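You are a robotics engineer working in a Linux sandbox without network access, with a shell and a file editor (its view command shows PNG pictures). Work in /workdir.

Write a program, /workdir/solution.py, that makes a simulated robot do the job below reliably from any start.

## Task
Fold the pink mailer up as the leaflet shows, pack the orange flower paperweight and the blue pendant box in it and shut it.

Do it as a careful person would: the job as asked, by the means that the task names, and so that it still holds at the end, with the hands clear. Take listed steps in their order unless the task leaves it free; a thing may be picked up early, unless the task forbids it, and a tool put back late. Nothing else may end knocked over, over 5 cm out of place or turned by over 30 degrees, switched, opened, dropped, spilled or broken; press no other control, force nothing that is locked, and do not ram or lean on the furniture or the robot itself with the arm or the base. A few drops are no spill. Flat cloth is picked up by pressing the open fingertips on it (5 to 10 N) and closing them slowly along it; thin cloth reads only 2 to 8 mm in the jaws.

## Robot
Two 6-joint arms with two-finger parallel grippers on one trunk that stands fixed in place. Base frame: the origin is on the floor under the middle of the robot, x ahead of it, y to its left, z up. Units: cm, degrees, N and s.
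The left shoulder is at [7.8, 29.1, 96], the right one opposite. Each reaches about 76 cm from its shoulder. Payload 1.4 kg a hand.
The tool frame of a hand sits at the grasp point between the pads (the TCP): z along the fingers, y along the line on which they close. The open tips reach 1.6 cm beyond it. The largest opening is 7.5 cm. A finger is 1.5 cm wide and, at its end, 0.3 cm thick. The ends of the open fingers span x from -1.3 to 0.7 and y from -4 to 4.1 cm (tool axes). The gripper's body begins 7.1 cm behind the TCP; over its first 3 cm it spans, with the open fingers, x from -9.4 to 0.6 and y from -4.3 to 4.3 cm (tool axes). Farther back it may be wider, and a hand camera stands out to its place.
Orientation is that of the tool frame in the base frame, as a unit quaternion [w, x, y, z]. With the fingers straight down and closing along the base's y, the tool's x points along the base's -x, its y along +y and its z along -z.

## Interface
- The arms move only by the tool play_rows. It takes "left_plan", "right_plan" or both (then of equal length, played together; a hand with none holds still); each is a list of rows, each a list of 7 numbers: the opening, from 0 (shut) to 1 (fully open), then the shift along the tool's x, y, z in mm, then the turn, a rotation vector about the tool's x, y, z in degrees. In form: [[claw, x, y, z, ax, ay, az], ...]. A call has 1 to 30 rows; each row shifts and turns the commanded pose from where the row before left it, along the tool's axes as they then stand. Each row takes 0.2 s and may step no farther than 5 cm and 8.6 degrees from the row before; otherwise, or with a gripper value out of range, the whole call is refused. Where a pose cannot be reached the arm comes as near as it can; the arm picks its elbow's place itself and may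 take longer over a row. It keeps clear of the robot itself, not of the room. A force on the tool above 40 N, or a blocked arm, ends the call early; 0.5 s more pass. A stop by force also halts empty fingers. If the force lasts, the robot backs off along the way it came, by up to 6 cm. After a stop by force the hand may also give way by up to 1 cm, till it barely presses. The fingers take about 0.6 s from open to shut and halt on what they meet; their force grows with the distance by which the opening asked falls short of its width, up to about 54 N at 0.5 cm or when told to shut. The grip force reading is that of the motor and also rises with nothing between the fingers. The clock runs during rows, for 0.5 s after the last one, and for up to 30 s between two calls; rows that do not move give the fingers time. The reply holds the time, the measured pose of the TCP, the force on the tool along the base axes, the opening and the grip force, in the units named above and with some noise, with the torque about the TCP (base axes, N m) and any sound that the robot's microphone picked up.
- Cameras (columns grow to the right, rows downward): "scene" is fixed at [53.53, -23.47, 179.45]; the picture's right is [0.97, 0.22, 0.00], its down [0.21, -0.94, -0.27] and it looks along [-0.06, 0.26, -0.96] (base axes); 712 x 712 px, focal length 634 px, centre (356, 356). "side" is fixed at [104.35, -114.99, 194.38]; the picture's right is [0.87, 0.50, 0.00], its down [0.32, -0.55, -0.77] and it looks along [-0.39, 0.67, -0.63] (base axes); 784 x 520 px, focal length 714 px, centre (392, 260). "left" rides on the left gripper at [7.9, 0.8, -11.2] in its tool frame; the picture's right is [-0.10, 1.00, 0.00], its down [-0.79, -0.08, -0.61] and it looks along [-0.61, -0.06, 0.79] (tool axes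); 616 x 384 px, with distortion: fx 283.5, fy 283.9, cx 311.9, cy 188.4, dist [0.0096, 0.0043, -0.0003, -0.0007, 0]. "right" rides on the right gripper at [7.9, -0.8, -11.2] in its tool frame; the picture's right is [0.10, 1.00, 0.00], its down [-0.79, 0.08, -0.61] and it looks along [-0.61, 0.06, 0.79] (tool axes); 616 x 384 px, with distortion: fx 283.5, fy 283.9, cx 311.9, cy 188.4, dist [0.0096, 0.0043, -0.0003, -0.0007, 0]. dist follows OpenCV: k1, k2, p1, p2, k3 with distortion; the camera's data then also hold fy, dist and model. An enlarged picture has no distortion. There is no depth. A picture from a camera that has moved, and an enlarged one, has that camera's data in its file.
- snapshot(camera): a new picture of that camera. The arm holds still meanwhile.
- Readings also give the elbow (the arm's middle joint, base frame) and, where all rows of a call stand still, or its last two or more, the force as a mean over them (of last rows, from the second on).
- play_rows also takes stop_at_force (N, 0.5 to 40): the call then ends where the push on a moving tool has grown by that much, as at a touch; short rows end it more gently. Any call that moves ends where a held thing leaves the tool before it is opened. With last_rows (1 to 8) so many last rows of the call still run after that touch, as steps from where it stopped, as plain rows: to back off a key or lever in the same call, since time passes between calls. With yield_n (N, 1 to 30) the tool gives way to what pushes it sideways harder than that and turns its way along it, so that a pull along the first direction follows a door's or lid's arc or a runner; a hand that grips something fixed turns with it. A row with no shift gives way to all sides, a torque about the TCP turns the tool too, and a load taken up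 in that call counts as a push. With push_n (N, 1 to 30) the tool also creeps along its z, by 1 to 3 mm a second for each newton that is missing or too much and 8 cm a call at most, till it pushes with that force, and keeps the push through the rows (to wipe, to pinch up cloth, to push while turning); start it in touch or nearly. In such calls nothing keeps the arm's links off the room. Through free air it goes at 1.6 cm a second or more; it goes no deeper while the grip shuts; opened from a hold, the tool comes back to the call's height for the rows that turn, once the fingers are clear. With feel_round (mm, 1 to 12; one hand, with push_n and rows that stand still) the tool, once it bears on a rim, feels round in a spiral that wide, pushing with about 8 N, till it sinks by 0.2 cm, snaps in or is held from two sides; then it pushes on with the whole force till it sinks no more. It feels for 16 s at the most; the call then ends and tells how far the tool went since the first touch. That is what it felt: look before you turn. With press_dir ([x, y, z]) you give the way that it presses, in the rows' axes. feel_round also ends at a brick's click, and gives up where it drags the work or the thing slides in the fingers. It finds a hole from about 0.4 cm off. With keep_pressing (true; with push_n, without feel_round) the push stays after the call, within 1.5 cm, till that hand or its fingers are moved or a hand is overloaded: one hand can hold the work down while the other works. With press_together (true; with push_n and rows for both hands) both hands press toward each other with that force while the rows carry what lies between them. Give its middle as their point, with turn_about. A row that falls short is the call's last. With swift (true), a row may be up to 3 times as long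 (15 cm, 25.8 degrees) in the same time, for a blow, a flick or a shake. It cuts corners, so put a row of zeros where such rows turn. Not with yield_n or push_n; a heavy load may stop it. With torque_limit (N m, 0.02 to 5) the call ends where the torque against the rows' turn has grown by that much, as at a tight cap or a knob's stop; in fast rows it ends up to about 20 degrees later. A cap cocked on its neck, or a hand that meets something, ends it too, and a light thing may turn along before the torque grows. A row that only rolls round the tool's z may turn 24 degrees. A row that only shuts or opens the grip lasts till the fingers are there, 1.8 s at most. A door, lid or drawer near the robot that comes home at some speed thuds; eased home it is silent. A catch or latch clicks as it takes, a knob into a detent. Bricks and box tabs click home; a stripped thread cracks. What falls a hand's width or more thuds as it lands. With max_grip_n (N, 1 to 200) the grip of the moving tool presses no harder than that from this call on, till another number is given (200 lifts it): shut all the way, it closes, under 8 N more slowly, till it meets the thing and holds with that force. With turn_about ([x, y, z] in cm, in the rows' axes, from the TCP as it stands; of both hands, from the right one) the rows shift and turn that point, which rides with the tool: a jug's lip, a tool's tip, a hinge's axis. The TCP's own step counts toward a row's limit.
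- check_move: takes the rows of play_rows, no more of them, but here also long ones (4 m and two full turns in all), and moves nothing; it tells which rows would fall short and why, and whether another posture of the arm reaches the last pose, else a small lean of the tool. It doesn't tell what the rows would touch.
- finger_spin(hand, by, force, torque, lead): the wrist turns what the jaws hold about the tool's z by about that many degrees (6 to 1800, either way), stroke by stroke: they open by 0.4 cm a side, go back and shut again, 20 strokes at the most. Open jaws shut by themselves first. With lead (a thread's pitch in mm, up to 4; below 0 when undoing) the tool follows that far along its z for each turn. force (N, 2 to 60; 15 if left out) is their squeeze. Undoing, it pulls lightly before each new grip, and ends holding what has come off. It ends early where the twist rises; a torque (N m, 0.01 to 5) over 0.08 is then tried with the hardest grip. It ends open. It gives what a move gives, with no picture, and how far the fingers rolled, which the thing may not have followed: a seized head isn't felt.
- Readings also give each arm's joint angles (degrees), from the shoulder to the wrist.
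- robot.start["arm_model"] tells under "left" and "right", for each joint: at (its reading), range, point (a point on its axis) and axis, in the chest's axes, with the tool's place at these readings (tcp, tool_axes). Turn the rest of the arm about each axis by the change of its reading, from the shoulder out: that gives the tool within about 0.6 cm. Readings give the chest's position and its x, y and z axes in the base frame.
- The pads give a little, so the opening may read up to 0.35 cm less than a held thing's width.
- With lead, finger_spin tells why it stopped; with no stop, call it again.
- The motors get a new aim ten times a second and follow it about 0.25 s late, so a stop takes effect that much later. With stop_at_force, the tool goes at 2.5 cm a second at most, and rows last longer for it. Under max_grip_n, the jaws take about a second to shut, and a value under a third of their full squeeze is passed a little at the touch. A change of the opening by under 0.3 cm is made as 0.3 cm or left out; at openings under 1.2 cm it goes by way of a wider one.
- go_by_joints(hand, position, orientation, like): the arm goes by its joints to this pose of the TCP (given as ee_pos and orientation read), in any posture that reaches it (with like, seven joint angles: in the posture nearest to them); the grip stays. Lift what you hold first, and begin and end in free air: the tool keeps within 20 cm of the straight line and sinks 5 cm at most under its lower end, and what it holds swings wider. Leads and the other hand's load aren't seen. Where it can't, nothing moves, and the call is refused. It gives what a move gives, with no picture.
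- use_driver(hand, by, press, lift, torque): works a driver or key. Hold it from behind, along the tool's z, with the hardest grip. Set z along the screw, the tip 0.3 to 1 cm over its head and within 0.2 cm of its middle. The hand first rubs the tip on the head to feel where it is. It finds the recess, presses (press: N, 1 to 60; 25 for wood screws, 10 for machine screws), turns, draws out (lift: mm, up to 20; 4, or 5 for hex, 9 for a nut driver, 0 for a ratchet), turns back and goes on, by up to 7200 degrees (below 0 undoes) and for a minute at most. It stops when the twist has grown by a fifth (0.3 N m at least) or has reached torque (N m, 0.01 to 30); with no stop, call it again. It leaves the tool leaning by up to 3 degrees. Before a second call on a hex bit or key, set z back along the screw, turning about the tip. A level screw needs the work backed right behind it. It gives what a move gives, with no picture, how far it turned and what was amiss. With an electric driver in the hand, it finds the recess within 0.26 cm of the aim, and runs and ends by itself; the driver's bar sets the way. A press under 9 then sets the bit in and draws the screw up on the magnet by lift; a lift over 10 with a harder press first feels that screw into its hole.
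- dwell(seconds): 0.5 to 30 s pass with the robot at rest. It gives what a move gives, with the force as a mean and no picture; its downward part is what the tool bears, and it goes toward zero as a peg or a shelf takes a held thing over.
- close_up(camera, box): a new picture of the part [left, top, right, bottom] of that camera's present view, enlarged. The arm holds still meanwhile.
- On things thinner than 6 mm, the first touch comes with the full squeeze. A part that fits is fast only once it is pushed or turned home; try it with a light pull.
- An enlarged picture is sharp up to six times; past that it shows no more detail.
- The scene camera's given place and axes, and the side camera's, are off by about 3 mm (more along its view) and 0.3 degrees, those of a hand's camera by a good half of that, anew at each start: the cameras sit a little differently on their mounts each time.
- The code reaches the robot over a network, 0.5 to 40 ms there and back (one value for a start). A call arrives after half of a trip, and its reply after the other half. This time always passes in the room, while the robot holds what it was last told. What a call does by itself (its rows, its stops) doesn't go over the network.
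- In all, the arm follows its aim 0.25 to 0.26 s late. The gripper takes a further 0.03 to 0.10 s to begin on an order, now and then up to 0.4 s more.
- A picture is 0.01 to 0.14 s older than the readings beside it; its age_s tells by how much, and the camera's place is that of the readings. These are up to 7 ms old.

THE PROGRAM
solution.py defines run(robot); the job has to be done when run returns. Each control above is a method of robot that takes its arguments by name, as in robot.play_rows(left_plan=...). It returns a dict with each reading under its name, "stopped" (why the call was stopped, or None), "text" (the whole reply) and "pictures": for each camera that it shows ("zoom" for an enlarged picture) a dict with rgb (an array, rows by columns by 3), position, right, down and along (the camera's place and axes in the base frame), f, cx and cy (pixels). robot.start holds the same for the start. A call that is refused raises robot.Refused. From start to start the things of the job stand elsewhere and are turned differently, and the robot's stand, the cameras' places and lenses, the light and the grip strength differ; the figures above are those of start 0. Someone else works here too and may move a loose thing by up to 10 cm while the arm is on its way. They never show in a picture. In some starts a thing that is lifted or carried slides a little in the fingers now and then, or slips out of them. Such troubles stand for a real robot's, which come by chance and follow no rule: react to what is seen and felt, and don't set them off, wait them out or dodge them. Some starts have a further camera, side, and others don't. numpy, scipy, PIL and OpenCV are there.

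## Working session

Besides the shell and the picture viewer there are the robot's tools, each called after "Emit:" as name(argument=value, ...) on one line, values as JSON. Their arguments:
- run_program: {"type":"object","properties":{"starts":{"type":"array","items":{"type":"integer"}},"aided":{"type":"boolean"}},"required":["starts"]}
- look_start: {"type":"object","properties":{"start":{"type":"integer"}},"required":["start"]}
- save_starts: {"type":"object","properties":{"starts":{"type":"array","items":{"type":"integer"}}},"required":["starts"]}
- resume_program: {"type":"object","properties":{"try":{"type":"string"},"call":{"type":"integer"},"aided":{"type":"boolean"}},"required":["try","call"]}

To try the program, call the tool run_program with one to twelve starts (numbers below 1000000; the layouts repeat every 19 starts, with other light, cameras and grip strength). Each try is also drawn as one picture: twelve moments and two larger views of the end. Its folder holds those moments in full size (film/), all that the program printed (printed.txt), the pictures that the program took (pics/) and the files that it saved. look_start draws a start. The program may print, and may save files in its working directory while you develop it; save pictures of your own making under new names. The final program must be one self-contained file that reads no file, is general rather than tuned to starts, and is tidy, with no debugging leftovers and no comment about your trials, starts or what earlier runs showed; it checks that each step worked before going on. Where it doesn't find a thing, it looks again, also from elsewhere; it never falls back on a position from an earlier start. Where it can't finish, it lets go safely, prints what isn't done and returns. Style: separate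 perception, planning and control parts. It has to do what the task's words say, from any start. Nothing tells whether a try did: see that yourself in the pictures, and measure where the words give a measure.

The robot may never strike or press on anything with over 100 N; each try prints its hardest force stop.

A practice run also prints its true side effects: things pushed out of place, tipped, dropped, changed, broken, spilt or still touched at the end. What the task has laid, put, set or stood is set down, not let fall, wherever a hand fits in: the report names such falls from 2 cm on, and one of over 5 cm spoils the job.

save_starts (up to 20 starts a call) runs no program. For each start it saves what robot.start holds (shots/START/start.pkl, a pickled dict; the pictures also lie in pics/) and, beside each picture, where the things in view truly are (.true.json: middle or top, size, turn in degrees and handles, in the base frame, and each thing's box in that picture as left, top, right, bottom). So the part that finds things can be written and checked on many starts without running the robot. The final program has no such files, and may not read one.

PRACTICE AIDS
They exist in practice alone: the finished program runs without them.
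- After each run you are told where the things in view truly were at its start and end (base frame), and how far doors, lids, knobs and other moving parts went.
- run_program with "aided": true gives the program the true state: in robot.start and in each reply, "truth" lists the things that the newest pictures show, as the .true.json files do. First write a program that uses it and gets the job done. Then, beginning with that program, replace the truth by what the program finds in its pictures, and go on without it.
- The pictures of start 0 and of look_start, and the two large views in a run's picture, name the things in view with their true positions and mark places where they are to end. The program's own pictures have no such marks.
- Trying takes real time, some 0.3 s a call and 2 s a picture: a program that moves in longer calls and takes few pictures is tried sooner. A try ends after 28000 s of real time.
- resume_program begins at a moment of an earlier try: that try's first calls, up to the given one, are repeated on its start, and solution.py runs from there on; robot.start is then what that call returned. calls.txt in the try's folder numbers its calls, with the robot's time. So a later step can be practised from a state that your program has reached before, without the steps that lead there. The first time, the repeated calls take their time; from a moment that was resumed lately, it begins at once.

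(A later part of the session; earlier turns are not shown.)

```bash
cd /workdir; cat src/f_skills.py
```

```text
# ============================================================================ control: skills

EMPTY = 0.1  # what shut jaws read with nothing between them
BACK_OFF = -4.5 * Z  # in the hand's axes


class Hands(Body):
    """Carries out plans."""

    def __init__(self, robot):
        super().__init__(robot)
        self.eyes = Eyes(robot, self.arms)
        self.helper, self.held, self.pinching, self.way_back = None, None, False, BACK_OFF
        self.failures = 0  # of the step in hand
        self.locked = set()  # the sides whose tabs have clicked home

    def approach(self, scene, hand, pose):
        """Brings a hand near the mailer, and makes sure that this hasn't been moved meanwhile."""
        self.travel(scene, hand, pose)
        if self.failures < 3 and not self.helper and not self.eyes.in_place(scene.mailer):
            raise Moved("the mailer isn't where it was")

    def rest(self, scene):
        """Takes both arms out of the way, the upper one first."""
        for hand in sorted(SIDE, key=lambda hand: -self.arms[hand].tip[2]) * 3:
            arm = self.arms[hand]
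            try:
                if not arm.at_rest:
                    self.travel(scene, hand, Pose(*forward(hand, REST), FULL_GAP))
                if arm.adrift:
                    self.send_afresh(hand)
            except (Stuck, self.robot.Refused):
                with suppress(Stuck):
                    self.move(hand, [arm.aim.but(3 * Z - 3 * arm.aim.R[:, 2], load=NO_LOAD)], step=1.5)

    def release(self, scene):
        """Frees both hands from whatever they hold or press on, the helping one last."""
        for hand in sorted(SIDE, key=lambda hand: hand == self.helper):
            arm = self.arms[hand]
            if scene.distance(arm.tip) < 5:
                with suppress(Stuck):
                    self.let_go(hand, min(arm.gap + 3, FULL_GAP))
                    self.move(hand, [arm.aim.but(3 * Z)], step=1.5)
        self.helper = None

    def enter(self, hand, poses, step=1.0):
        """Leads a hand exactly through poses at which it should meet nothing yet."""
        arm = self.arms[hand]
        self.trim(hand, 0.3, 1)
        self.move(hand, [*poses, poses[-1]], step)
        if np.linalg.norm(arm.tip - arm.aim.tip) > 1.8:
            raise Stuck(f"the {hand} hand met something on its way in")
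        self.trim(hand, 0.3, 1)

    def pinch(self, hand, force, thickness=CARD):
        """Shuts the jaws on card, and makes sure that they have it."""
        self.set_jaws(hand, 0, force)
        if not EMPTY < self.arms[hand].gap < thickness + 0.5:
            raise Stuck(f"the {hand} hand missed the card")

    def take_hold(self, scene, plan):
        hand, hold, poses = OTHER[plan.hand], plan.hold, plan.hold_poses
        self.approach(scene, hand, poses[0])
        self.helper, self.way_back = hand, (poses[0].tip - poses[1].tip) @ poses[1].R
        self.enter(hand, poses[1:2], 1.2)
        gap = 0 if hold.pinch else poses[1].gap
        if hold.pinch:
            self.pinch(hand, hold.pinch, hold.thickness)
        turning = [pose.but(gap=0) for pose in poses[2:5] if pose.load.any()]
        self.move(hand, [poses[1].but(gap=gap, load=-hold.press * Z), *turning], step=0.6, swing=3)
        self.held, self.pinching = self.arms[hand].aim, bool(hold.pinch)

    def let_go(self, hand, gap=PINCH_GAP, way=BACK_OFF):
        """Unloads a hand, opens it if it is shut on something, and draws it back."""
        arm = self.arms[hand]
        pose = arm.aim.but(load=NO_LOAD)
        if hand == self.helper:
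            self.helper, way = None, self.way_back
        if EMPTY < arm.gap < gap or arm.gap > max(pose.gap, EMPTY) + 0.1:
            self.move(hand, [pose] + [pose.but(gap=gap)] * 3, max_grip_n=200)
            pose = pose.but(gap=gap)
        self.move(hand, [pose, pose.but(pose.R @ way)], step=1.5)

    def work(self, hand, poses, step=1.0, swing=4.0, share=1.0, **options):
        """Moves the working hand, on past stops for card that leaves the jaws, while a helping hand takes up its sideways push."""
        arm = self.arms[hand]
        for _ in range(4):
            plans = {name: [] for name in (hand, self.helper) if name}
            for pose in poses:
                rows = arm.rows_along([pose], step, swing)
                plans[hand] += rows
                if self.helper:
                    plans[self.helper] += self.rows_to_resist(pose.tip, -share * pose.load[:3] * [1, 1, 0], len(rows))
            if self.play(plans, **options):
                return
            poses = poses[np.argmin([pose.distance(arm.aim.but(gap=arm.gap)) for pose in poses]):]

    def rows_to_resist(self, point, push, count):
        """Rows in which the helping hand builds up a push that acts at a point."""
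        helper, held = self.arms[self.helper], self.held
        twist = np.cross(point - held.tip, push) * self.pinching
        loads = np.linspace(helper.aim.load, np.r_[push[:2], held.load[2], twist], count + 1)[1:]
        return [row for load in loads for row in helper.rows_to(held.but(load=load))]

    def steer(self, hand, poses, most, tolerance=0.3, step=1.0, give_up=np.inf):
        """Leads the fingertips through poses, pushing harder, up to a limit, where they lag behind."""
        arm, extra = self.arms[hand], np.zeros(3)
        for pose in poses:
            for count in range(4):
                load = pose.load[:3] + extra
                load *= min(1, most / max(np.linalg.norm(load), 1e-6))
                self.work(hand, [pose.but(load=load)], step)
                lag = pose.tip - arm.tip
                extra = load - pose.load[:3] + 0.7 * np.linalg.solve(arm.compliance() + 0.08 * np.eye(3), lag)
                if np.linalg.norm(lag) < (tolerance if count == 0 or pose is poses[-1] else give_up / 2):
                    break
            if np.linalg.norm(lag) > give_up:
                raise Stuck(f"the {hand} hand is held up")

    def slide_in(self, hand, poses, most):
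        """Slides the fingertips through poses, easing them off the table where they jam on it; gives the lag that is left."""
        arm, load = self.arms[hand], np.zeros(3)
        self.move(hand, poses, step=0.9)
        for _ in range(5):
            lag = poses[-1].tip - arm.tip
            if np.linalg.norm(lag) < 0.45:
                break
            load += lag * [1.1, 1.1, 2.8]
            load *= min(1, most / np.linalg.norm(load))
            self.work(hand, [poses[-1].but(load=load)])
        return np.linalg.norm(poses[-1].tip - arm.tip)

    def push_along(self, hand, poses, pushes, force, lead=5):
        """Pushes the fingertips along a path, aiming just ahead of them, and harder, up to the given pushes, where they stall."""
        arm, path = self.arms[hand], finely([pose.but(load=push) for pose, push in zip(poses, pushes)], 0.25)
        tips, last = np.array([pose.tip for pose in path]), len(path) - 1
        at, push, aside, stalls = 0, force, np.zeros(3), 0
        while at < last - 1 and stalls < 6:
            aim = min(at + lead, last)
            way = unit(path[at].load[:3])
            self.work(hand, [path[aim].but(load=push * way + aside)], step=1.3, swing=6)
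            now = at + np.linalg.norm(tips[at:aim + 8] - arm.tip, axis=1).argmin()
            off, tangent = tips[now] - arm.tip, unit(tips[min(now + 2, last)] - tips[max(now - 2, 0)])
            aside = 0.7 * aside + 0.5 * np.linalg.solve(arm.compliance() + 0.08 * np.eye(3), off - tangent * (off @ tangent))
            aside /= max(np.linalg.norm(aside) / 2.5, 1)
            push = np.clip(push + 2.2 * (0.8 - min((now - at) / (aim - at), 1.3)), 0, max(np.linalg.norm(path[now].load), 6 + stalls))
            stalls = 0 if now > at + 1 else stalls + 1
            at = now

    def lift_edge(self, scene, plan):
        hand, low = plan.hand, plan.poses[1]
        down = -STRADDLE_PRESS * Z

        def rolled(angle, share=1.0):
            T = turn(plan.along, angle)
            tip = plan.foot + T @ (low.tip - plan.foot)
            return Pose(tip, T @ low.R, 0, np.r_[down, share * np.cross(plan.foot - tip, down)])

        self.approach(scene, hand, plan.poses[0])
        self.move(hand, [low.but(0.4 * Z), low.but(0.4 * Z)], step=1)
        self.trim(hand)
        self.move(hand, [low.but(load=-4 * Z), low.but(load=down)], step=1)
        self.set_jaws(hand, 0, (16, 19, 14)[self.failures % 3])
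        self.move(hand, [rolled(0, share) for share in (0.3, 0.6, 0.8, 1)] + [rolled(angle) for angle in np.arange(2.5, plan.roll + 2.6, 2.5)])
        self.wait(3)
        last, gap = self.arms[hand].aim, min(self.arms[hand].gap + 0.7, FULL_GAP)
        easing = [last.but(gap=gap + share * (FULL_GAP - gap), load=(1 - share) * last.load) for share in (0, 0, 0.15, 0.3, 0.45, 0.6, 0.8, 1)]
        self.move(hand, [*easing, plan.poses[-1].but(gap=FULL_GAP)], step=1.5, max_grip_n=200)

    def sweep(self, scene, plan):
        """Folds a panel well past its place and holds it there, so that it springs back to its place."""
        hand, entry = plan.hand, len(plan.poses) - len(plan.angles)
        self.take_hold(scene, plan)
        self.travel(scene, hand, plan.poses[0])
        self.trim(hand, 0.3, 1)
        if self.slide_in(hand, plan.poses[1:entry], 2 * plan.force + 2) > 1.6:
            raise Stuck(f"the fingertips didn't get behind the {plan.panel}")
        self.push_along(hand, plan.poses[entry - 1:], plan.pushes[:1] + plan.pushes, plan.force)
        self.wait(10)
        reached = np.argmin([np.linalg.norm(pose.tip - self.arms[hand].tip) for pose in plan.poses[entry:]])
        clear = np.abs(plan.angles - (SPRING_BACK * plan.angles[reached] - 22)).argmin()
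        back = plan.poses[entry + clear:entry + max(reached, clear + 1)][::-1]
        self.work(hand, [*back, back[-1].but(-0.5 * unit(plan.pushes[clear]) - 5 * back[-1].R[:, 2])], step=1.5)
        self.let_go(self.helper)

    def turn_pinched(self, hand, poses, grip, swing):
        """Pinches card at the first pose, turns it through the others, holds it there, and lets go of it on the way back."""
        self.pinch(hand, grip)
        turning = [pose.but(gap=0) for pose in poses[1:]]
        self.work(hand, turning, step=0.6, swing=swing)
        self.wait(10)
        self.work(hand, turning[-2:-4:-1], step=0.6, swing=swing)
        self.let_go(hand, poses[0].gap)

    def turn_by_ear(self, scene, plan):
        self.take_hold(scene, plan)
        for mailer, poses in plan.strokes:
            self.travel(scene.having(mailer), plan.hand, poses[0])
            self.enter(plan.hand, poses[1:3], 0.9)
            self.turn_pinched(plan.hand, poses[2:], 45, 3)
        self.let_go(self.helper)

    def turn_flap(self, scene, plan):
        self.take_hold(scene, plan)
        self.travel(scene, plan.hand, plan.poses[0])
        self.enter(plan.hand, plan.poses[1:2], 1.2)
        self.turn_pinched(plan.hand, plan.poses[1:], 35, 4)
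        self.let_go(self.helper)

    def squeeze_flap(self, scene, plan):
        hand, poses = plan.hand, plan.poses
        if plan.hold:
            self.take_hold(scene, plan)
        self.approach(scene, hand, poses[0])
        self.trim(hand)
        self.work(hand, poses[1:plan.astride], step=0.5, max_grip_n=20)
        self.steer(hand, poses[plan.astride:plan.shut], 13, tolerance=0.45, step=0.5, give_up=1.4)
        self.work(hand, [poses[plan.shut]] * 3 + poses[plan.shut:plan.held + 1], step=0.6, swing=3, max_grip_n=25)
        self.wait(10)
        self.work(hand, [pose for pose in poses[plan.held + 1:] for _ in range(2)], max_grip_n=200)
        if plan.hold:
            self.let_go(self.helper)

    def shut_lid(self, scene, plan):
        hand, (above, near, *closing, away) = plan.hand, plan.poses
        self.approach(scene, hand, above)
        self.trim(hand)
        self.move(hand, [near], step=0.6, max_grip_n=25)
        self.steer(hand, closing, 9, step=0.4, give_up=3.2)
        self.work(hand, [closing[-1].but(load=-force * Z) for force in (10, 10, 18, 18)])
        self.wait(20)
        self.work(hand, [closing[-1].but(load=NO_LOAD)] + [away.but(-3.7 * Z)] * 3 + [away], max_grip_n=200)

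    def slip(self, plan, mailer):
        """How far the mailer has slid during the work on a side; makes sure that the lid doesn't lean over that side's way."""
        seen = self.eyes.glance(mailer)
        if plan.propped and seen.folds[BACK] > 90 and self.failures < 3:
            raise Stuck("the back ear has slid in the jaws")
        return seen.origin - mailer.origin

    def crease_top(self, scene, plan, slip):
        hand, poses = plan.hand, [pose.but(slip) for pose in plan.creasing]
        inward = -scene.mailer.way(outward(hand), 0)
        self.travel(scene, hand, poses[0])
        self.trim(hand, 0.3, 1)
        self.move(hand, poses[1:3], step=1)
        self.steer(hand, poses[3:4], 5)
        outer, top, inner = side_flap(hand)
        slip = self.slip(plan, scene.mailer.folded({outer: 10, top: 9, inner: 33}))
        poses = [pose.but(slip) for pose in poses]
        self.steer(hand, poses[4:-1], 5)
        presses = [poses[-2].but(load=side * inward - down * Z) for down, side in ((6, 3), (12, 6), (18, 9), (24, 10), (28, 8))]
        self.work(hand, [pose for press in presses for pose in (press, press)] + [poses[-1].but(load=3 * inward - 26 * Z)], share=0.7)
        self.wait(10)
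        last = poses[-1]
        self.work(hand, [last, last.but(2 * Z), last.but(3 * Z - 4 * last.R[:, 2])])

    def short_of_helper(self, hand, start, goal):
        """The pose, as far from one toward another as may be, in which the working arm's wrist just clears the helping one's."""
        arm, helper = self.arms[hand], self.arms[self.helper]
        poses = [start.toward(goal, share) for share in np.linspace(1, 0.5, 11)]
        is_clear = lambda pose: (arm_clearance(arm.sent_balls(pose), helper.sent_balls(self.held)) > -0.9
                                 and arm_clearance(arm.balls(pose), helper.balls(self.held)) > -1.6)
        return next(filter(is_clear, poses), poses[-1])

    def roll_in(self, scene, plan, slip):
        """Rolls a creased side flap in and rocks the jaws on it; tells whether its tab clicked home."""
        hand, arm = plan.hand, self.arms[plan.hand]
        self.travel(scene, hand, plan.rolling[0].but(slip))
        self.trim(hand)
        self.steer(hand, [pose.but(slip) for pose in plan.rolling[1:]], 6, step=0.6)
        self.heard = ""
        level, farthest = (pose.but(slip) for pose in plan.rocking)
        for grip in (12, 15, 19, 15):
            if plan.propped and grip == 15:  # the back ear has to make way for the wall's top
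                self.held = self.held.turned(scene.mailer.at(0, HALF_DEPTH), turn(scene.mailer.way(1, 0), SNUG - PROPPED))
            tilted = self.short_of_helper(hand, level, farthest)
            self.work(hand, [tilted.but(gap=arm.gap + 0.6)] * 2, swing=3, max_grip_n=200)
            self.work(hand, [tilted] * 3, max_grip_n=grip)
            for _ in range(2):  # one stroke lifts the tab over the base, the other sinks it into its slot
                self.work(hand, [level.but((arm.tip - level.tip) * Z + 0.2 * Z, load=level.load + np.r_[3 * Z, 0, 0, 0])] * 2, swing=2)
                self.work(hand, [tilted.but(load=tilted.load - np.r_[1.5 * Z, 0, 0, 0])] * 2, swing=2)
                if "click" in self.heard:
                    break
            if "click" in self.heard:
                break
        self.work(hand, [level.but(load=NO_LOAD)], swing=2)
        self.let_go(hand, PINCH_GAP if "click" in self.heard else FULL_GAP)
        return "click" in self.heard

    def fold_side(self, scene, plan):
        """Creases and rolls in a side flap, following the mailer where it slides meanwhile."""
        self.take_hold(scene, plan)
        standing = scene.mailer.folded({BACK: PROPPED} if plan.propped else {})

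        def followed():
            slip = self.slip(plan, standing)
            return scene.having(standing.put(standing.place + slip)), plan, slip

        if plan.creasing:
            self.crease_top(*followed())
            standing = standing.folded(dict(zip(side_flap(plan.hand), CREASED)))
        if self.roll_in(*followed()):
            self.locked.add(plan.hand)
        self.let_go(self.helper)

    def shift(self, scene, plan):
        hand, poses = plan.hand, plan.poses
        self.approach(scene, hand, poses[0])
        self.enter(hand, poses[1:2], 1.5)
        self.pinch(hand, 20)
        self.move(hand, [pose.but(gap=0) for pose in poses[2:]], step=1.5, swing=4)
        self.let_go(hand, way=(poses[0].tip - poses[1].tip) @ poses[1].R)

    def pull_out(self, scene, plan):
        hand, (above, *sliding) = plan.hand, plan.poses
        pull = np.r_[TABLE_FRICTION * 2 * DRAG_PRESS * unit(sliding[-1].tip - sliding[0].tip), 0, 0, 0]
        self.take_hold(scene, plan)
        self.travel(scene, hand, above)
        self.move(hand, [sliding[0].but(load=NO_LOAD), sliding[0]] + [pose.but(load=pose.load + pull) for pose in sliding + sliding[-1:]], step=0.5)
        self.let_go(hand)
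        self.let_go(self.helper)

    def drag(self, scene, plan, press=DRAG_PRESS):
        routes = {"left": plan.poses, "right": plan.hold_poses}
        self.travel(scene, "left", routes["left"][0])
        self.approach(scene, "right", routes["right"][0])

        def pressed(poses):
            sliding = [b.but(load=press * (TABLE_FRICTION * unit(b.tip - a.tip) - Z)) for a, b in zip(poses[1:], poses[2:])]
            return [poses[1], poses[1].but(load=-press * Z), *sliding, sliding[-1], poses[-1], poses[-1].but(3 * Z)]

        self.move_both({hand: pressed(poses) for hand, poses in routes.items()}, step=0.8)

    def take_item(self, scene, plan, spot):
        """Grips an item, after looking on the way down whether it is still in its place; gives the hand's pose."""
        hand, item, arm = plan.hand, plan.item, self.arms[plan.hand]
        above, take = plan.poses[:2]
        self.travel(scene, hand, above)
        for lower in (take.but(2.8 * Z), None):
            seen = spot(self.eyes.view(hand), item.name) or spot(self.eyes.view("scene"), item.name)
            off = np.inf if seen is None else np.linalg.norm(seen.foot - item.foot)
            if self.failures < (5 if seen else 2) and (seen or lower) and (off > 1.5 or item.name == BOX and abs(wrap(seen.yaw - item.yaw, 180)) > 12):
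                raise Moved(f"the {item.name} isn't where it was")
            if off < 1.5:
                take = plan.poses[1].but(take.R[:, 1] * ((seen.foot - item.foot) @ take.R[:, 1]))
            self.move(hand, [take.but(2.8 * Z) if lower else take] * 2, step=1.5 if lower else 0.8)
            self.trim(hand, 0.15 if lower else 0.2, 1 + bool(lower))
        if arm.tip[2] < take.tip[2] + 0.7:
            self.set_jaws(hand, 0, 14)
        if arm.aim.gap or not plan.is_held(arm.gap):
            scene.misses.append(take)
            self.move(hand, [take] * 3 + [above], step=1.5, max_grip_n=200)
            raise Stuck(f"the jaws missed the {item.name}")
        return take

    def carry(self, scene, plan, spot):
        """Takes an item and sets it down: in its new place, or back in the old one if the way there is barred."""
        hand, arm = plan.hand, self.arms[plan.hand]
        above, _, over, put = plan.poses
        take = self.take_item(scene, plan, spot)
        holds = lambda: plan.is_held(arm.gap)
        for high, low in ((over, put), (above, take)):
            with suppress(Stuck):
                self.move(hand, [arm.aim.but(max(above.tip[2] - arm.aim.tip[2], 0) * Z, gap=0)], step=1.5)
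                if holds():
                    self.travel(plan.others, hand, high.but(gap=0), plan.cargo)
                    self.trim(hand, 0.2, 1)
                if holds():
                    return self.set_down(hand, low)
        raise Stuck(f"the {plan.item.name} " + ("can't be set down" if holds() else "slipped out"))

    def set_down(self, hand, pose):
        arm = self.arms[hand]
        self.move(hand, [pose.but(2.5 * Z, gap=0)] * 2, step=1.2)
        self.trim(hand, 0.2, 1)
        self.move(hand, [pose.but(-0.45 * Z, gap=0)] * 2, step=0.6)
        for gap in arm.gap + np.array([1.1, 0.35]):  # jaws that open against the walls would lift the tray
            free = pose.but(gap=min(gap, FULL_GAP))
            self.move(hand, [free] * 3, max_grip_n=200)
            if arm.gap > free.gap - 0.15:
                break
        self.move(hand, [free.but((TABLE + CARRYING + 0.5 - pose.tip[2]) * Z)], step=1.2)
```

```bash
cd /workdir; grep -v '^ *$' runs/108_start128/printed.txt | cut -c1-200 | awk '/STAGE roll in the sides/{f=1} f{print} /STEP roll in the left side/{if(f) exit}'; cat tools/log.py; cat tools/lib.py
```

```text
STAGE roll in the sides
STEP roll in the right side call 512
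   find_place [ 39.32  -2.43 -83.4 ] cpu 6.4
  move to [ 39.32  -2.43 -83.4 ]
   plan_move (array([ 36.16,   4.78, -86.62]), 'left', np.float64(0.1), [array([-3.  , -5.15,  3.3 ])]) cpu 2.5
   in_place [-0.01  0.02  0.08] 0.84 244
LOOK [ 35.65   4.72 -86.63] FW=90 BW=41 RFE=91 RBE=87 RIW=24 LFE=94 LBE=91 LIW=21 LLW=2 agree 0.82 cpu 1.2
TRUE [ 36.4   5.  -87. ] FW=88 BW=42 RFE=90 RBE=86 RIW=23 LFE=94 LBE=91 LIW=21 | err [-0.75 -0.28  0.37] 
MARK 526  stage 5 t 0 real 1795
   plan_move (array([ 39.32,  -2.43, -83.4 ]), 'left', np.float64(0.1), [array([-3.  , -5.16,  3.3 ])]) cpu 2.4
   in_place [-0.    0.01  0.05] 0.83 224
LOOK [ 38.55  -1.97 -83.71] FW=90 BW=41 RFE=90 RBE=86 RIW=25 LFE=94 LBE=91 LIW=21 LLW=1 agree 0.83 cpu 1.2
TRUE [ 39.4  -1.7 -84. ] FW=89 BW=42 RFE=90 RBE=86 RIW=23 LFE=94 LBE=91 LIW=20 | err [-0.85 -0.27  0.29] 
MARK 540  stage 5 t 0 real 1822
  plan right 34
   in_place [-0.01  0.    0.04] 0.82 168
TEXT 589 ['stopped in row 2 (right hand): the held thing left the tool; the commanded pose is now the measured one']
LOOK [ 37.91  -1.14 -85.16] FW=92 BW=81 RFE=90 RBE=86 ROW=90 RWT=92 RIW=99 LFE=94 LBE=91 LIW=20 agree 0.92 cpu 6.7
TRUE [ 38.6  -0.9 -85. ] FW=91 BW=81 RFE=90 RBE=90 ROW=90 RWT=77 RIW=102 LFE=89 LBE=91 LIW=20 | err [-0.69 -0.24 -0.16] RBE=-4 RWT=15 RIW=-3 LFE=5
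MARK 634  stage 5 t 0 real 2064
STEP roll in the right side call 634
   find_place [ 39.73  -9.21 -50.1 ] cpu 28.8
  move to [ 39.73  -9.21 -50.1 ]
   plan_move (array([ 37.37,  -2.61, -62.36]), 'left', np.float64(0.1), [array([-3.  , -5.03,  3.3 ])]) cpu 3.0
   in_place [-0.    0.    0.03] 0.92 195
LOOK [ 37.46  -2.67 -62.42] FW=92 BW=81 RFE=92 RBE=86 ROW=91 RWT=91 RIW=98 LFE=93 LBE=92 LIW=21 agree 0.89 cpu 2.9
TRUE [ 38.1  -2.4 -62. ] FW=90 BW=82 RFE=90 RBE=90 ROW=90 RWT=77 RIW=102 LFE=89 LBE=91 LIW=20 | err [-0.64 -0.27 -0.42] RBE=-4 RWT=15 RIW=-4 LFE=5
MARK 647  stage 5 t 0 real 2162
   plan_move (array([ 37.18,  -5.49, -45.97]), 'left', np.float64(0.2), [array([-3.  , -5.07,  3.3 ])]) cpu 3.0
   in_place [-0.    0.02 -0.15] 0.90 191
LOOK [ 37.46  -5.55 -46.05] FW=90 BW=83 L=-2 TF=1 RFE=92 RBE=86 ROW=90 RWT=92 RIW=97 LFE=92 LBE=96 LIW=21 agree 0.91 cpu 2.1
TRUE [ 38.1  -5.3 -46. ] FW=89 BW=82 RFE=89 RBE=90 ROW=90 RWT=77 RIW=102 LFE=89 LBE=91 LIW=20 | err [-0.64 -0.25 -0.05] RBE=-4 RWT=15 RIW=-5 LFE=3 LBE=5
MARK 661  stage 5 t 0 real 2191
   plan_move (array([ 39.73,  -9.21, -50.1 ]), 'right', np.float64(0.1), [array([-3.  , -5.16,  3.3 ])]) cpu 2.4
   in_place [ 0.    0.01 -0.07] 0.93 173
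LOOK [ 39.35  -9.29 -50.03] FW=91 BW=83 L=-2 TF=1 RFE=92 RBE=86 ROW=89 RWT=92 RIW=97 LFE=92 LBE=90 LWT=1 LIW=21 agree 0.88 cpu 2.1
TRUE [ 40.   -9.1 -50. ] FW=89 BW=82 RFE=90 RBE=90 ROW=90 RWT=77 RIW=102 LFE=89 LBE=91 LIW=20 | err [-0.65 -0.19 -0.03] RBE=-4 RWT=15 RIW=-6
MARK 675  stage 5 t 0 real 2215
   find_place [ 37.74  10.34 -35.75] cpu 24.7
  move to [ 37.74  10.34 -35.75]
   plan_move (array([ 35.13,  -2.84, -46.07]), 'right', np.float64(0.3), [array([-3.  , -5.12,  3.3 ])]) cpu 3.0
   in_place [ 0.01  0.02 -0.07] 0.88 137
LOOK [ 35.22  -2.95 -46.48] FW=90 BW=83 L=-2 TF=1 RFE=92 RBE=86 ROW=90 RWT=93 RIW=97 LFE=92 LBE=91 LWT=1 LIW=21 agree 0.91 cpu 2.8
TRUE [ 35.8  -2.7 -47. ] FW=89 BW=82 RFE=90 RBE=90 ROW=90 RWT=77 RIW=102 LFE=89 LBE=91 LIW=20 | err [-0.58 -0.25  0.52] RBE=-4 RWT=16 RIW=-6
MARK 688  stage 5 t 0 real 2297
   plan_move (array([ 37.74,  10.34, -35.75]), 'left', np.float64(0.1), [array([-3.  , -5.14,  3.3 ])]) cpu 3.0
   in_place [-0.01  0.01 -0.05] 0.90 156
LOOK [ 37.62  10.28 -35.8 ] FW=90 BW=83 L=-3 RFE=92 RBE=86 ROW=91 RWT=92 RIW=96 LFE=90 LBE=91 LWT=1 LIW=21 agree 0.87 cpu 1.4
TRUE [ 38.3  10.6 -36. ] FW=90 BW=82 L=-1 RFE=90 RBE=90 ROW=90 RWT=77 RIW=102 LFE=89 LBE=91 LIW=20 | err [-0.68 -0.32  0.2 ] RBE=-4 RWT=16 RIW=-6
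MARK 701  stage 5 t 0 real 2335
Trying to roll in the right side: the arms can't get at it
LOOK [ 37.62  10.27 -35.81] FW=90 BW=82 L=-3 RFE=92 RBE=86 ROW=92 RWT=90 RIW=98 LFE=90 LBE=91 LWT=1 LIW=21 agree 0.87 cpu 5.2
TRUE [ 38.3  10.6 -36. ] FW=90 BW=82 L=-1 RFE=90 RBE=90 ROW=90 RWT=77 RIW=102 LFE=89 LBE=91 LIW=20 | err [-0.68 -0.33  0.19] RBE=-4 RWT=14 RIW=-4
MARK 705  stage 5 t 0 real 2349
STEP roll in the left side call 705
"""log.py RUN a b [hand]: the calls a..b of a run"""
import sys,pickle,numpy as np
def records(run):
    out=[]
    with open(f'/workdir/runs/{run}/log.pkl','rb') as f:
        try:
            while True: out.append(pickle.load(f))
        except EOFError: return out
F=lambda v,d=1:','.join(f'{x:.{d}f}' for x in v)
def show(run,a,b,hands=None):
    S=lambda k:''.join(w[0].upper() for w in k.split())
    for r in records(run):
        if not a<=r['n']<=b: continue
        p=r['place']; c,s=np.cos(np.radians(p[2])),np.sin(np.radians(p[2])); A=np.array([[c,-s,0],[s,c,0],[0,0,1]]); o=np.r_[p[:2],74]
        line=f"{r['n']} {'>'.join(r['chain'][-2:])}"
        if 'travel' not in r['chain']:
            for h,x in r['arms'].items():
                if (h+'_plan' in r['kw'] and not hands) or (hands and h[0] in hands):
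                    line+=f" |{h[0].upper()} {F((x['tip']-o)@A)} lag {F((x['aim']-x['tip'])@A)} ld {F(x['load'][:3]@A,0)} f {F(-x['force']@A,0)} g {x['gap']:.2f}/{x['grip']:.0f}"
        if r['true']: line+=' || '+F(np.r_[(np.r_[r['true'][0][:2],74]-o)@A,0][:2])+f",{r['true'][0][2]-p[2]:.0f} t{r['true'][2] or 0:.0f} "+' '.join(f'{S(k)}={v:.0f}' for k,v in r['true'][1].items() if abs(v-last.get(k,0))>1.5 and not last.update({k:v}))
        print(line,*[t[:90] for t in r['text'] if not t.startswith('head pan')])
last={}
if __name__=='__main__': show(sys.argv[1],int(sys.argv[2]),int(sys.argv[3]),*sys.argv[4:])
"""from lib import * : library without the experiment"""
import sys,types,json,pickle,glob,os,time,re
mod=types.ModuleType('sol'); sys.modules['sol']=mod; G=mod.__dict__
for f in 'a_geom b_model b_sight b_things b_eyes c_plan e_steps e_move e_order d_ctrl f_skills g_job dev2'.split():
    p=f'/workdir/src/{f}.py'
    if os.path.exists(p): exec(compile(open(p).read(),p,'exec'),G)
globals().update({k:v for k,v in G.items() if not k.startswith('__')})
def pic(path):
    d=json.load(open(path[:-4]+'.json')); d['rgb']=cv2.imread(path)[...,::-1].copy(); return d
def draw(path,view,m,size=712):
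    im=cv2.imread(path); k=size/im.shape[1]; im=cv2.resize(im,None,fx=k,fy=k); e=Edges(m,view,.3)
    for p,w in zip(view.project(rim_points(m,e.which)[0]),e.matches): cv2.circle(im,tuple(np.int32(np.round(p*k*4))),4,(0,255,0) if w>.5 else (255,0,0),-1,cv2.LINE_AA,2)
    return im
def sheet(ims,cols,out='/workdir/pics/m.png'):
    H=max(i.shape[0] for i in ims);W=max(i.shape[1] for i in ims); o=np.zeros((H*((len(ims)-1)//cols+1),W*cols,3),np.uint8)
    for k,i in enumerate(ims): o[k//cols*H:,k%cols*W:][:i.shape[0],:i.shape[1]]=i
    cv2.imwrite(out,o)
def marked(run,name):
    n,T,_=pickle.loads(zlib.decompress(open(f'/workdir/runs/{run}/mark_{name}.pkl','rb').read())); m=T['pink mailer']
    return Mailer(m['centre'],m['yaw'],{k:t['now'] for k,t in T.items() if 'now' in t})
G['DevJob']=Job
def load(run,call):
    n,T,d=pickle.loads(zlib.decompress(open(f'/workdir/runs/{run}/mark_{call}.pkl','rb').read())); return G['_load'](d,None)
def marks(run): return sorted(int(re.findall(r'mark_(\d+)',f)[0]) for f in glob.glob(f'/workdir/runs/{run}/mark_*'))
```

```bash
cd /workdir; for r in 106 107 108; do for d in runs/${r}_start*; do echo -n "$d: "; grep -c "STEP roll in the right" $d/printed.txt | tr '\n' ' '; grep -c "STEP roll in the left" $d/printed.txt | tr '\n' ' '; grep "heard" $d/printed.txt | sed 's/TEXT //; s/heard: //' | tr '\n' ' '; echo; grep '^TRUE' $d/printed.txt | tail -1 | cut -d'|' -f1 | sed 's/.FE=[0-9]* //g; s/.BE=[0-9]* //g'; done; done
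```

```text
runs/106_start100: 1 1 455 ['click'] 525 ['click'] 
TRUE [ 35.1  14.1 -98. ] FW=90 BW=91 L=11 TF=90 ROW=90 RWT=95 RIW=84 RLW=74 LOW=90 LWT=82 LIW=98 LLW=87 
runs/106_start101: 6 0 
TRUE [ 42.   16.4 -70. ] FW=92 BW=48 ROW=53 RWT=23 RIW=73 RLW=47 LIW=21 LLW=-1 
runs/106_start102: 1 1 482 ['click'] 549 ['click'] 
TRUE [ 37.9  28.7 -74. ] FW=90 BW=90 L=1 TF=56 ROW=90 RWT=83 RIW=96 RLW=90 LOW=90 LWT=78 LIW=101 LLW=92 
runs/106_start103: 1 1 493 ['click'] 561 ['click'] 
TRUE [ 43.   13.8 -84. ] FW=89 BW=91 L=91 TF=88 ROW=90 RWT=80 RIW=100 RLW=91 LOW=90 LWT=82 LIW=97 LLW=91 
runs/106_start104: 1 1 421 ['click'] 484 ['click'] 
TRUE [ 43.8  12.8 -83. ] FW=89 BW=91 L=90 TF=89 ROW=90 RWT=82 RIW=97 RLW=89 LOW=90 LWT=80 LIW=99 LLW=90 
runs/106_start105: 1 1 551 ['click'] 628 ['click'] 
TRUE [ 44.3   6.7 -87. ] FW=89 BW=91 L=91 TF=88 ROW=90 RWT=81 RIW=98 RLW=90 LOW=90 LWT=82 LIW=97 LLW=91 
runs/106_start106: 1 1 454 ['click'] 522 ['click'] 
TRUE [ 43.9  14.  -80. ] FW=89 BW=91 L=91 TF=89 ROW=90 RWT=82 RIW=97 RLW=92 LOW=90 LWT=84 LIW=95 LLW=90 
runs/106_start107: 1 1 493 ['click'] 560 ['click'] 
TRUE [ 35.2  13.  -97. ] FW=90 BW=91 L=10 TF=93 ROW=90 RWT=95 RIW=84 RLW=72 LOW=90 LWT=88 LIW=91 LLW=90 
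runs/106_start108: 1 1 438 ['click'] 516 ['click'] 
TRUE [  52.     2.9 -106. ] FW=91 BW=92 L=53 TF=78 ROW=90 RWT=83 RIW=96 RLW=91 LOW=90 LWT=80 LIW=99 LLW=91 
runs/106_start109: 1 1 592 ['click'] 684 ['click'] 
TRUE [ 41.   17.1 -80. ] FW=89 BW=91 L=81 TF=97 ROW=90 RWT=92 RIW=87 RLW=89 LOW=90 LWT=86 LIW=94 LLW=89 
runs/106_start110: 1 1 537 ['click'] 602 ['click'] 
TRUE [ 44.8  11.9 -81. ] FW=89 BW=91 L=91 TF=89 ROW=90 RWT=81 RIW=98 RLW=90 LOW=90 LWT=81 LIW=98 LLW=89 
runs/106_start111: 2 1 612 ['click'] 631 ['click'] 
TRUE [ 43.1  12.7 -84. ] FW=89 BW=91 L=91 TF=88 ROW=90 RWT=78 RIW=101 RLW=90 LOW=90 LWT=82 LIW=97 LLW=91 
runs/107_start112: 1 1 518 ['click'] 584 ['click'] 
TRUE [ 45.8  11.7 -79. ] FW=89 BW=91 L=91 TF=88 ROW=90 RWT=78 RIW=101 RLW=91 LOW=90 LWT=82 LIW=97 LLW=91 
runs/107_start113: 1 1 494 ['click'] 564 ['click'] 
TRUE [ 42.4   7.  -77. ] FW=89 BW=91 L=91 TF=88 ROW=90 RWT=82 RIW=97 RLW=91 LOW=90 LWT=82 LIW=97 LLW=90 
runs/107_start114: 3 1 548 ['click'] 625 ['click'] 
TRUE [ 37.6  21.5 -74. ] FW=89 BW=91 L=56 TF=-55 ROW=90 RWT=81 RIW=98 RLW=90 LOW=90 LWT=81 LIW=98 LLW=89 
runs/107_start115: 1 1 425 ['click'] 492 ['click'] 
TRUE [ 44.7  13.1 -84. ] FW=89 BW=91 L=90 TF=90 ROW=90 RWT=80 RIW=99 RLW=91 LOW=90 LWT=81 LIW=98 LLW=91 
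runs/107_start116: 1 1 474 ['click'] 549 ['click'] 
TRUE [ 41.8  16.3 -80. ] FW=89 BW=91 L=91 TF=88 ROW=90 RWT=84 RIW=95 RLW=91 LOW=90 LWT=89 LIW=90 LLW=90 
runs/107_start117: 1 1 401 ['click'] 467 ['click'] 
TRUE [ 41.9  11.5 -88. ] FW=89 BW=91 L=91 TF=88 ROW=90 RWT=81 RIW=98 RLW=92 LOW=90 LWT=81 LIW=98 LLW=90 
runs/107_start118: 1 1 504 ['click'] 573 ['click'] 
TRUE [  27.9   28.3 -147. ] FW=89 BW=90 L=-1 ROW=90 RWT=82 RIW=97 LOW=89 LWT=80 LIW=99 
runs/107_start119: 1 1 445 ['click'] 514 ['click'] 
TRUE [ 39.   11.1 -83. ] FW=89 BW=91 L=91 TF=88 ROW=90 RWT=80 RIW=99 RLW=91 LOW=90 LWT=80 LIW=99 LLW=91 
runs/107_start120: 1 1 449 ['click'] 530 ['click'] 
TRUE [ 34.9  10.2 -67. ] FW=91 BW=91 L=47 TF=72 ROW=90 RWT=87 RIW=92 RLW=90 LOW=90 LWT=87 LIW=92 LLW=91 
runs/107_start121: 1 1 468 ['click'] 531 ['click'] 
TRUE [ 43.8   8.1 -76. ] FW=89 BW=91 L=91 TF=88 ROW=90 RWT=80 RIW=99 RLW=91 LOW=90 LWT=81 LIW=98 LLW=92 
runs/107_start122: 1 1 448 ['click'] 515 ['click'] 
TRUE [ 59.6  -9.1 115. ] FW=89 BW=90 L=-1 ROW=90 RWT=82 RIW=97 RLW=-1 LOW=90 LWT=82 LIW=98 
runs/107_start123: 1 1 404 ['click'] 469 ['click'] 550 ['the right forearm leant on something, up to 12 N', 'thud, thud'] 559 ['thud, thud'] 
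TRUE [  29.2   28.  -147. ] FW=89 BW=89 ROW=90 RWT=81 RIW=98 RLW=-1 LOW=89 LWT=82 LIW=97 
runs/108_start114: 1 1 480 ['click'] 541 ['click'] 
TRUE [ 43.    5.7 -80. ] FW=89 BW=91 L=92 TF=88 ROW=90 RWT=81 RIW=98 RLW=89 LOW=90 LWT=82 LIW=97 LLW=92 
runs/108_start118: 1 1 488 ['click'] 555 ['click'] 
TRUE [ 38.4  11.5 -80. ] FW=89 BW=91 L=91 TF=88 ROW=90 RWT=82 RIW=97 RLW=91 LOW=90 LWT=81 LIW=98 LLW=91 
runs/108_start120: 1 1 422 ['click'] 501 ['click'] 
TRUE [ 39.1   8.6 -81. ] FW=89 BW=91 L=91 TF=88 ROW=90 RWT=82 RIW=97 RLW=91 LOW=90 LWT=80 LIW=99 LLW=91 
runs/108_start122: 1 1 472 ['click'] 540 ['click'] 
TRUE [ 42.7  13.2 -89. ] FW=89 BW=91 L=91 TF=89 ROW=90 RWT=80 RIW=99 RLW=90 LOW=90 LWT=87 LIW=92 LLW=91 
runs/108_start124: 1 1 617 ['click'] 717 ['click'] 
TRUE [ 42.4   4.  -90. ] FW=89 BW=91 L=91 TF=88 ROW=90 RWT=80 RIW=99 RLW=91 LOW=90 LWT=81 LIW=98 LLW=90 
runs/108_start125: 1 1 455 ['click'] 519 ['click'] 
TRUE [ 39.   11.5 -82. ] FW=89 BW=91 L=91 TF=89 ROW=90 RWT=78 RIW=101 RLW=89 LOW=90 LWT=81 LIW=98 LLW=92 
runs/108_start126: 1 1 543 ['click'] 625 ['click'] 
TRUE [ 44.4   5.8 -83. ] FW=89 BW=91 L=91 TF=88 ROW=90 RWT=80 RIW=100 RLW=89 LOW=90 LWT=82 LIW=98 LLW=91 
runs/108_start127: 1 1 421 ['click'] 489 ['click'] 
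TRUE [ 44.3  13.8 -88. ] FW=89 BW=91 L=91 TF=88 ROW=90 RWT=82 RIW=98 RLW=93 LOW=90 LWT=88 LIW=91 LLW=89 
runs/108_start128: 2 1 773 ['click'] 
TRUE [ 37.6  13.2 -82. ] FW=90 BW=90 L=87 TF=92 ROW=90 RWT=76 RIW=103 RLW=91 LOW=90 LWT=79 LIW=100 LLW=89 
runs/108_start129: 0 0 
TRUE [ 27.4  17.7 -83. ] FW=93 RFE=-40 LFE=-40 
runs/108_start130: 1 1 448 ['click'] 518 ['click', 'stopped in row 6 (left hand): the held thing left the tool; the commanded pose is now the measured one'] 
TRUE [ 44.9  10.5 -82. ] FW=89 BW=91 L=91 TF=88 ROW=90 RWT=80 RIW=99 RLW=90 LOW=90 LWT=82 LIW=97 LLW=89 
runs/108_start98: 1 1 402 ['click'] 475 ['click'] 
TRUE [ 41.6  12.9 -80. ] FW=89 BW=91 L=90 TF=90 ROW=90 RWT=80 RIW=99 RLW=92 LOW=90 LWT=81 LIW=98 LLW=89 
```

```bash
cd /workdir; python3 tools/log.py 108_start128 583 631 r | cut -c1-200; echo; python3 tools/log.py 108_start125 440 460 r | cut -c1-200
```

```text
583 steer>work |R 5.6,-0.5,5.1 lag 0.4,-0.2,-0.2 ld -0,-0,0 f -2,2,3 g 5.21/0
584 steer>work |R 5.8,-0.5,4.9 lag 0.2,-0.2,-0.0 ld 1,-1,0 f -1,-2,2 g 5.21/0
585 steer>work |R 5.7,-0.5,3.9 lag 0.4,-0.1,-0.2 ld 1,-1,1 f -2,4,-3 g 4.51/0
586 steer>work |R 6.1,-0.6,3.7 lag 0.1,-0.1,0.0 ld 2,-1,1 f -1,4,-3 g 4.51/0
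587 steer>work |R 6.6,-0.4,3.1 lag -0.1,-0.2,-0.2 ld 2,-1,1 f -3,4,-3 g 3.67/3
588 steer>work |R 6.7,-0.4,3.1 lag -0.2,-0.3,-0.1 ld 2,-1,1 f -1,2,-3 g 3.66/3
589 steer>work |R 6.5,-0.6,2.8 lag 0.4,-0.0,-0.2 ld 1,-2,1 f -0,1,0 g 2.89/1 stopped in row 2 (right hand): the held thing left the tool; the commanded pose is now the
590 steer>work |R 6.8,-0.6,2.5 lag 0.1,-0.0,0.0 ld 1,-2,1 f -1,5,-3 g 2.90/1
591 steer>work |R 6.8,-0.7,2.4 lag 0.4,-0.0,-0.1 ld 2,-2,1 f -2,3,-2 g 2.11/1
592 steer>work |R 6.9,-0.6,2.4 lag 0.4,-0.0,-0.1 ld 2,-1,1 f -1,4,-4 g 2.12/2
593 steer>work |R 6.9,-0.6,2.4 lag 0.4,-0.0,-0.1 ld 2,-1,1 f 0,4,-3 g 2.12/1
594 steer>work |R 6.9,-0.6,2.4 lag 0.3,-0.0,-0.1 ld 3,-1,0 f 0,4,-3 g 2.12/1
595 roll_in>work |R 6.4,-0.6,2.5 lag 1.1,-0.1,-0.1 ld -2,0,0 f -4,5,-1 g 2.74/1
596 roll_in>work |R 6.9,-0.6,2.5 lag 0.5,-0.1,-0.1 ld -2,0,0 f -5,4,-1 g 1.32/5
597 roll_in>work |R 7.2,-0.2,2.6 lag 0.5,-0.5,0.1 ld -2,0,3 f 5,-5,7 g 0.96/13
598 roll_in>work |R 7.3,-0.3,2.5 lag 0.2,-0.4,-0.1 ld -2,0,-2 f -8,4,-4 g 1.00/15
599 roll_in>work |R 7.3,-0.2,2.6 lag 0.4,-0.5,0.1 ld -2,0,3 f 5,-6,8 g 0.97/13
600 roll_in>work |R 7.3,-0.3,2.5 lag 0.2,-0.3,-0.1 ld -2,0,-2 f -6,3,-3 g 1.00/15
601 roll_in>work |R 7.4,-1.0,2.4 lag 0.0,0.3,0.0 ld -2,0,0 f -7,6,-1 g 1.61/1
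602 roll_in>work |R 7.4,-0.9,2.4 lag -0.1,0.3,-0.0 ld -2,0,0 f -6,5,-1 g 1.30/11
603 roll_in>work |R 7.5,-0.6,2.4 lag 0.2,-0.1,0.2 ld -2,0,3 f 5,-6,7 g 0.92/28
604 roll_in>work |R 7.4,-0.6,2.6 lag -0.0,-0.1,-0.2 ld -2,0,-2 f -10,4,-7 g 1.01/33
605 roll_in>work |R 7.5,-0.5,2.4 lag 0.2,-0.1,0.3 ld -2,0,3 f 6,-6,7 g 0.92/28
606 roll_in>work |R 7.4,-0.6,2.6 lag -0.0,-0.1,-0.2 ld -2,0,-2 f -10,4,-6 g 1.01/33
607 roll_in>work |R 7.4,-0.8,2.3 lag -0.0,0.1,0.1 ld -2,0,0 f -4,3,1 g 1.62/1
608 roll_in>work |R 7.6,-0.8,2.3 lag -0.2,0.1,0.1 ld -2,0,0 f -4,1,0 g 1.26/17
609 roll_in>work |R 7.5,-0.6,2.4 lag 0.2,-0.1,0.1 ld -2,0,3 f 5,-6,6 g 0.90/27
610 roll_in>work |R 7.5,-0.6,2.5 lag -0.1,-0.0,-0.1 ld -2,0,-2 f -10,7,-5 g 1.01/33
611 roll_in>work |R 7.5,-0.5,2.6 lag 0.2,-0.1,0.2 ld -2,0,3 f 5,-6,7 g 0.94/16
612 roll_in>work |R 7.5,-0.6,2.4 lag -0.1,-0.0,-0.0 ld -2,0,-2 f -8,4,-5 g 1.10/19
613 roll_in>work |R 7.6,-1.0,2.3 lag -0.3,0.3,0.1 ld -2,0,0 f -7,6,-2 g 1.73/1
614 roll_in>work |R 7.6,-0.9,2.4 lag -0.3,0.2,0.0 ld -2,0,0 f -8,6,-2 g 1.45/11
615 roll_in>work |R 7.4,-0.8,2.4 lag 0.3,0.1,0.2 ld -2,0,3 f 5,-5,5 g 0.96/13
616 roll_in>work |R 7.5,-0.7,2.5 lag -0.2,0.1,-0.1 ld -2,0,-2 f -8,3,-5 g 1.24/18
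617 roll_in>work |R 7.4,-0.7,2.5 lag 0.3,0.0,0.3 ld -2,0,3 f 5,-5,6 g 0.95/16
618 roll_in>work |R 7.5,-0.7,2.4 lag -0.2,0.0,-0.0 ld -2,0,-2 f -9,6,-5 g 1.27/20
619 roll_in>work |R 7.6,-0.7,2.1 lag 0.1,0.0,0.3 ld 0,0,0 f 4,-5,3 g 0.94/13
620 roll_in>let_go |R 7.8,-0.8,2.1 lag -0.1,0.2,0.3 ld 0,0,0 f 3,-5,2 g 7.50/0
621 roll_in>let_go |R 7.7,-2.7,6.3 lag 0.1,-0.2,-0.0 ld 0,0,0 f 2,-5,2 g 7.50/0
622 fold_side>let_go |R 7.9,-3.2,6.2 lag -0.1,0.3,0.1 ld 0,0,0 f 1,-4,2 g 7.50/0
623 fold_side>let_go |R 7.9,-3.2,6.2 lag -0.1,0.3,0.1 ld 0,0,0 f 1,-4,3 g 7.50/0
624 rest>travel
625 rest>send_afresh |R 28.9,-11.0,28.3 lag 0.1,-0.1,-0.2 ld 0,0,0 f 0,-0,-1 g 7.50/0
626 rest>travel
627 rest>send_afresh |R 28.9,-11.0,28.2 lag 0.0,-0.1,-0.2 ld 0,0,0 f 1,0,-1 g 7.50/0

440 steer>work |R 7.3,0.1,2.7 lag 0.6,-0.1,-0.4 ld 1,-1,-2 f -8,6,-4 g 2.16/2
441 steer>work |R 7.5,0.2,2.7 lag 0.4,-0.2,-0.4 ld 2,-1,-2 f -5,3,-3 g 2.16/2
442 steer>work |R 7.5,0.2,2.7 lag 0.4,-0.2,-0.4 ld 2,-1,-2 f -1,2,-5 g 2.16/2
443 steer>work |R 7.5,0.2,2.6 lag 0.4,-0.2,-0.4 ld 2,-1,-2 f 1,-0,-5 g 2.16/2
444 roll_in>work |R 7.1,0.2,2.5 lag 0.9,-0.2,-0.1 ld -1,0,0 f -14,8,-0 g 2.87/6
445 roll_in>work |R 7.4,0.3,2.6 lag 0.6,-0.3,-0.2 ld -1,0,0 f -11,7,-2 g 2.44/8
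446 roll_in>work |R 7.7,0.4,2.8 lag 0.7,-0.4,0.1 ld -1,0,3 f 8,-7,4 g 1.34/12
447 roll_in>work |R 8.0,0.7,2.7 lag -0.0,-0.7,-0.3 ld -1,0,-2 f -16,9,-4 g 1.36/13
448 roll_in>work |R 8.1,0.6,2.6 lag 0.3,-0.6,0.3 ld -1,0,3 f 11,-8,6 g 0.92/33
449 roll_in>work |R 8.0,1.0,3.7 lag 0.0,-1.0,-1.3 ld -1,0,-2 f -16,7,-5 g 0.97/35
450 roll_in>work |R 8.2,0.9,3.3 lag -0.2,-0.9,-0.9 ld -1,0,0 f 2,-4,-0 g 1.61/2
451 roll_in>work |R 8.2,0.9,3.5 lag -0.2,-0.9,-1.1 ld -1,0,0 f 3,-6,-0 g 1.28/11
452 roll_in>work |R 8.2,0.7,3.4 lag 0.2,-0.7,0.3 ld -1,0,3 f 11,-9,4 g 0.89/28
453 roll_in>work |R 8.1,1.0,3.5 lag -0.1,-1.0,-1.1 ld -1,0,-2 f -10,4,-4 g 1.18/18
454 roll_in>work |R 8.1,0.7,3.4 lag 0.3,-0.7,0.3 ld -1,0,3 f 11,-8,5 g 0.95/17
455 roll_in>work |R 8.1,0.8,3.3 lag -0.1,-0.8,-0.9 ld -1,0,-2 f -15,7,-4 g 1.20/18 heard: click
456 roll_in>work |R 8.2,1.0,3.1 lag 0.2,-1.0,-0.7 ld 0,0,0 f 9,-7,1 g 0.97/17
457 roll_in>let_go |R 8.4,0.3,2.4 lag 0.0,-0.3,-0.0 ld 0,0,0 f 3,-1,2 g 3.46/0
458 roll_in>let_go |R 8.5,-2.6,5.5 lag 0.0,-0.2,0.4 ld 0,0,0 f 7,-5,2 g 3.46/0
459 fold_side>let_go |R 8.8,-2.8,5.4 lag -0.3,0.0,0.5 ld 0,0,0 f 7,-6,2 g 3.46/0
460 fold_side>let_go |R 8.8,-2.8,5.4 lag -0.3,0.0,0.5 ld 0,0,0 f 7,-5,2 g 3.46/0
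```

```bash
cd /workdir; awk '/^def plan_side/,/^def holding_tray/' src/e_steps.py; grep -n "^def \|^[A-Z_, ]* = " src/e_steps.py
```

```text
def plan_side(scene, side):
    """Creases a side flap's top unless that is done, and rolls the flap in."""
    outer, top, inner = side_flap(side)
    s, mailer = outward(side), scene.mailer
    standing = mailer.folded({BACK: PROPPED + 2})
    first = crease_top_stations(standing, side) if mailer.folds[top] < 30 else []
    second = roll_stations(standing.folded(dict(zip(side_flap(side), CREASED))) if first else standing, side)
    second[0].steady = 0
    states = [second[k].mailer for k in (3, 6, 8)]
    propped = mailer.folds[OTHER[side] + " outer wall"] < 80
    holds = [propping(mailer, OTHER[side] + " back ear", states)] if propped else pinching_side(mailer, OTHER[side], states)
    plan = plan_with_help(scene, side, first + second, holds)
    plan.propped = propped
    plan.creasing, plan.rolling, last = plan.poses[:len(first)], plan.poses[len(first):-1], plan.poses[-1]
    plan.rocking = [Pose(last.tip - mailer.way(s * shift, 0), turn(mailer.way(0, s), tilt) @ last.R, 0, last.load) for shift, tilt in ((0, 7), (0.4, -7))]
    return plan


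def holding_tray(mailer, hand, states):
5:FRONT, BACK, LID, TUCK = "front wall", "back wall", "lid", "tuck flap"
6:WINGS = ("left lid wing", "right lid wing")
7:RIGID = 1000  # how steady a hand has to be that has hold of card
8:BOTH_FINGERS, FLARE = np.r_[FINGER_BALLS, FINGER_BALLS * [1, -1, 1, 1]], 30
11:def angle_between(a, b):
15:def beyond(x, limit, width):
19:def rise(R, way):
24:def wedge(R, way):
29:def whichever(R):
33:def upright(width):
37:def with_jaws(closing, pointing):
42:def swung(attitudes, axis, angles):
46:PRESS_GAP, PINCH_GAP = 5.0, 3.4
47:LEVEL_JAWS = swung(swung(FINGERS_DOWN, Y, range(-56, 57, 8)), Z, range(0, 360, 15))
50:def on_face(point, normal, gap=0.0):
54:def outward(panel):
59:def side_flap(side):
63:def pushing(mailer, panel, u, v, also=()):
81:def round_the_edge(first, panel):
90:def under_the_edge(mailer, panel, spots, liking, attitudes=None):
103:def pressing_base(mailer, spots, states, front=-HALF_DEPTH):
114:def pinching(mailer, panel, spots, states, press=3.0):
127:def holding_blank(mailer, s, states):
132:def pinching_side(mailer, side, states):
152:RESTING = {hand: arm_balls(hand, REST, 0) for hand in SIDE}
155:def plan_alone(scene, hand, stations, attitudes=None):
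160:def plan_with_help(scene, hand, stations, holds, attitudes=None):
177:def cheapest(plans):
183:SPRING_BACK = 0.6  # the share of a fold that stays
184:STRADDLE_GAP, STRADDLE_PRESS = 7.4, 25
185:PROPPED = 85  # the back wall's angle at which its ear fits under a side wall's top, and its wing is clear of it
186:SNUG = 89  # the one at which the ear lies quite level
187:CREASED, ROLLED = (52, 55, 36), (90, 80, 100)  # the folds of a side flap
188:TABLE_FRICTION = 0.3
189:FREE_EDGES = {FRONT: [(3, -10.37), (-3, -10.37)], "inner wall": [(19.88, -2.4), (19.88, 2.4)], "back ear": [(13.22, 7.3)]}
192:def plan_lift_edge(scene, panel, roll):
215:def fold_angles(start, top, step):
219:def as_sweep(plan, mailer, panel, angles, force, limits):
226:def plan_front_wall(scene, top):
251:def about_back_crease(mailer, angle):
255:def ear_stroke(mailer, ear, top):
272:def plan_back_wall(scene, ear, top=88):
284:def plan_ear(scene, ear, top):
302:def propping(mailer, ear, states):
316:def crease_top_stations(mailer, side):
333:def roll_stations(mailer, side):
358:def plan_side(scene, side):
376:def holding_tray(mailer, hand, states):
382:def plan_turn(scene, hand, panel, spot, leans, top):
397:def plan_turn_wing(scene, wing, top):
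402:def plan_turn_tuck_flap(scene, top):
406:def astride_lid(mailer, flap, stroke):
418:def along_lid(mailer, leans):
423:def plan_squeeze_wing(scene, wing):
437:def plan_squeeze_tuck_flap(scene, tipped=None):
458:def plan_shut(scene):
```

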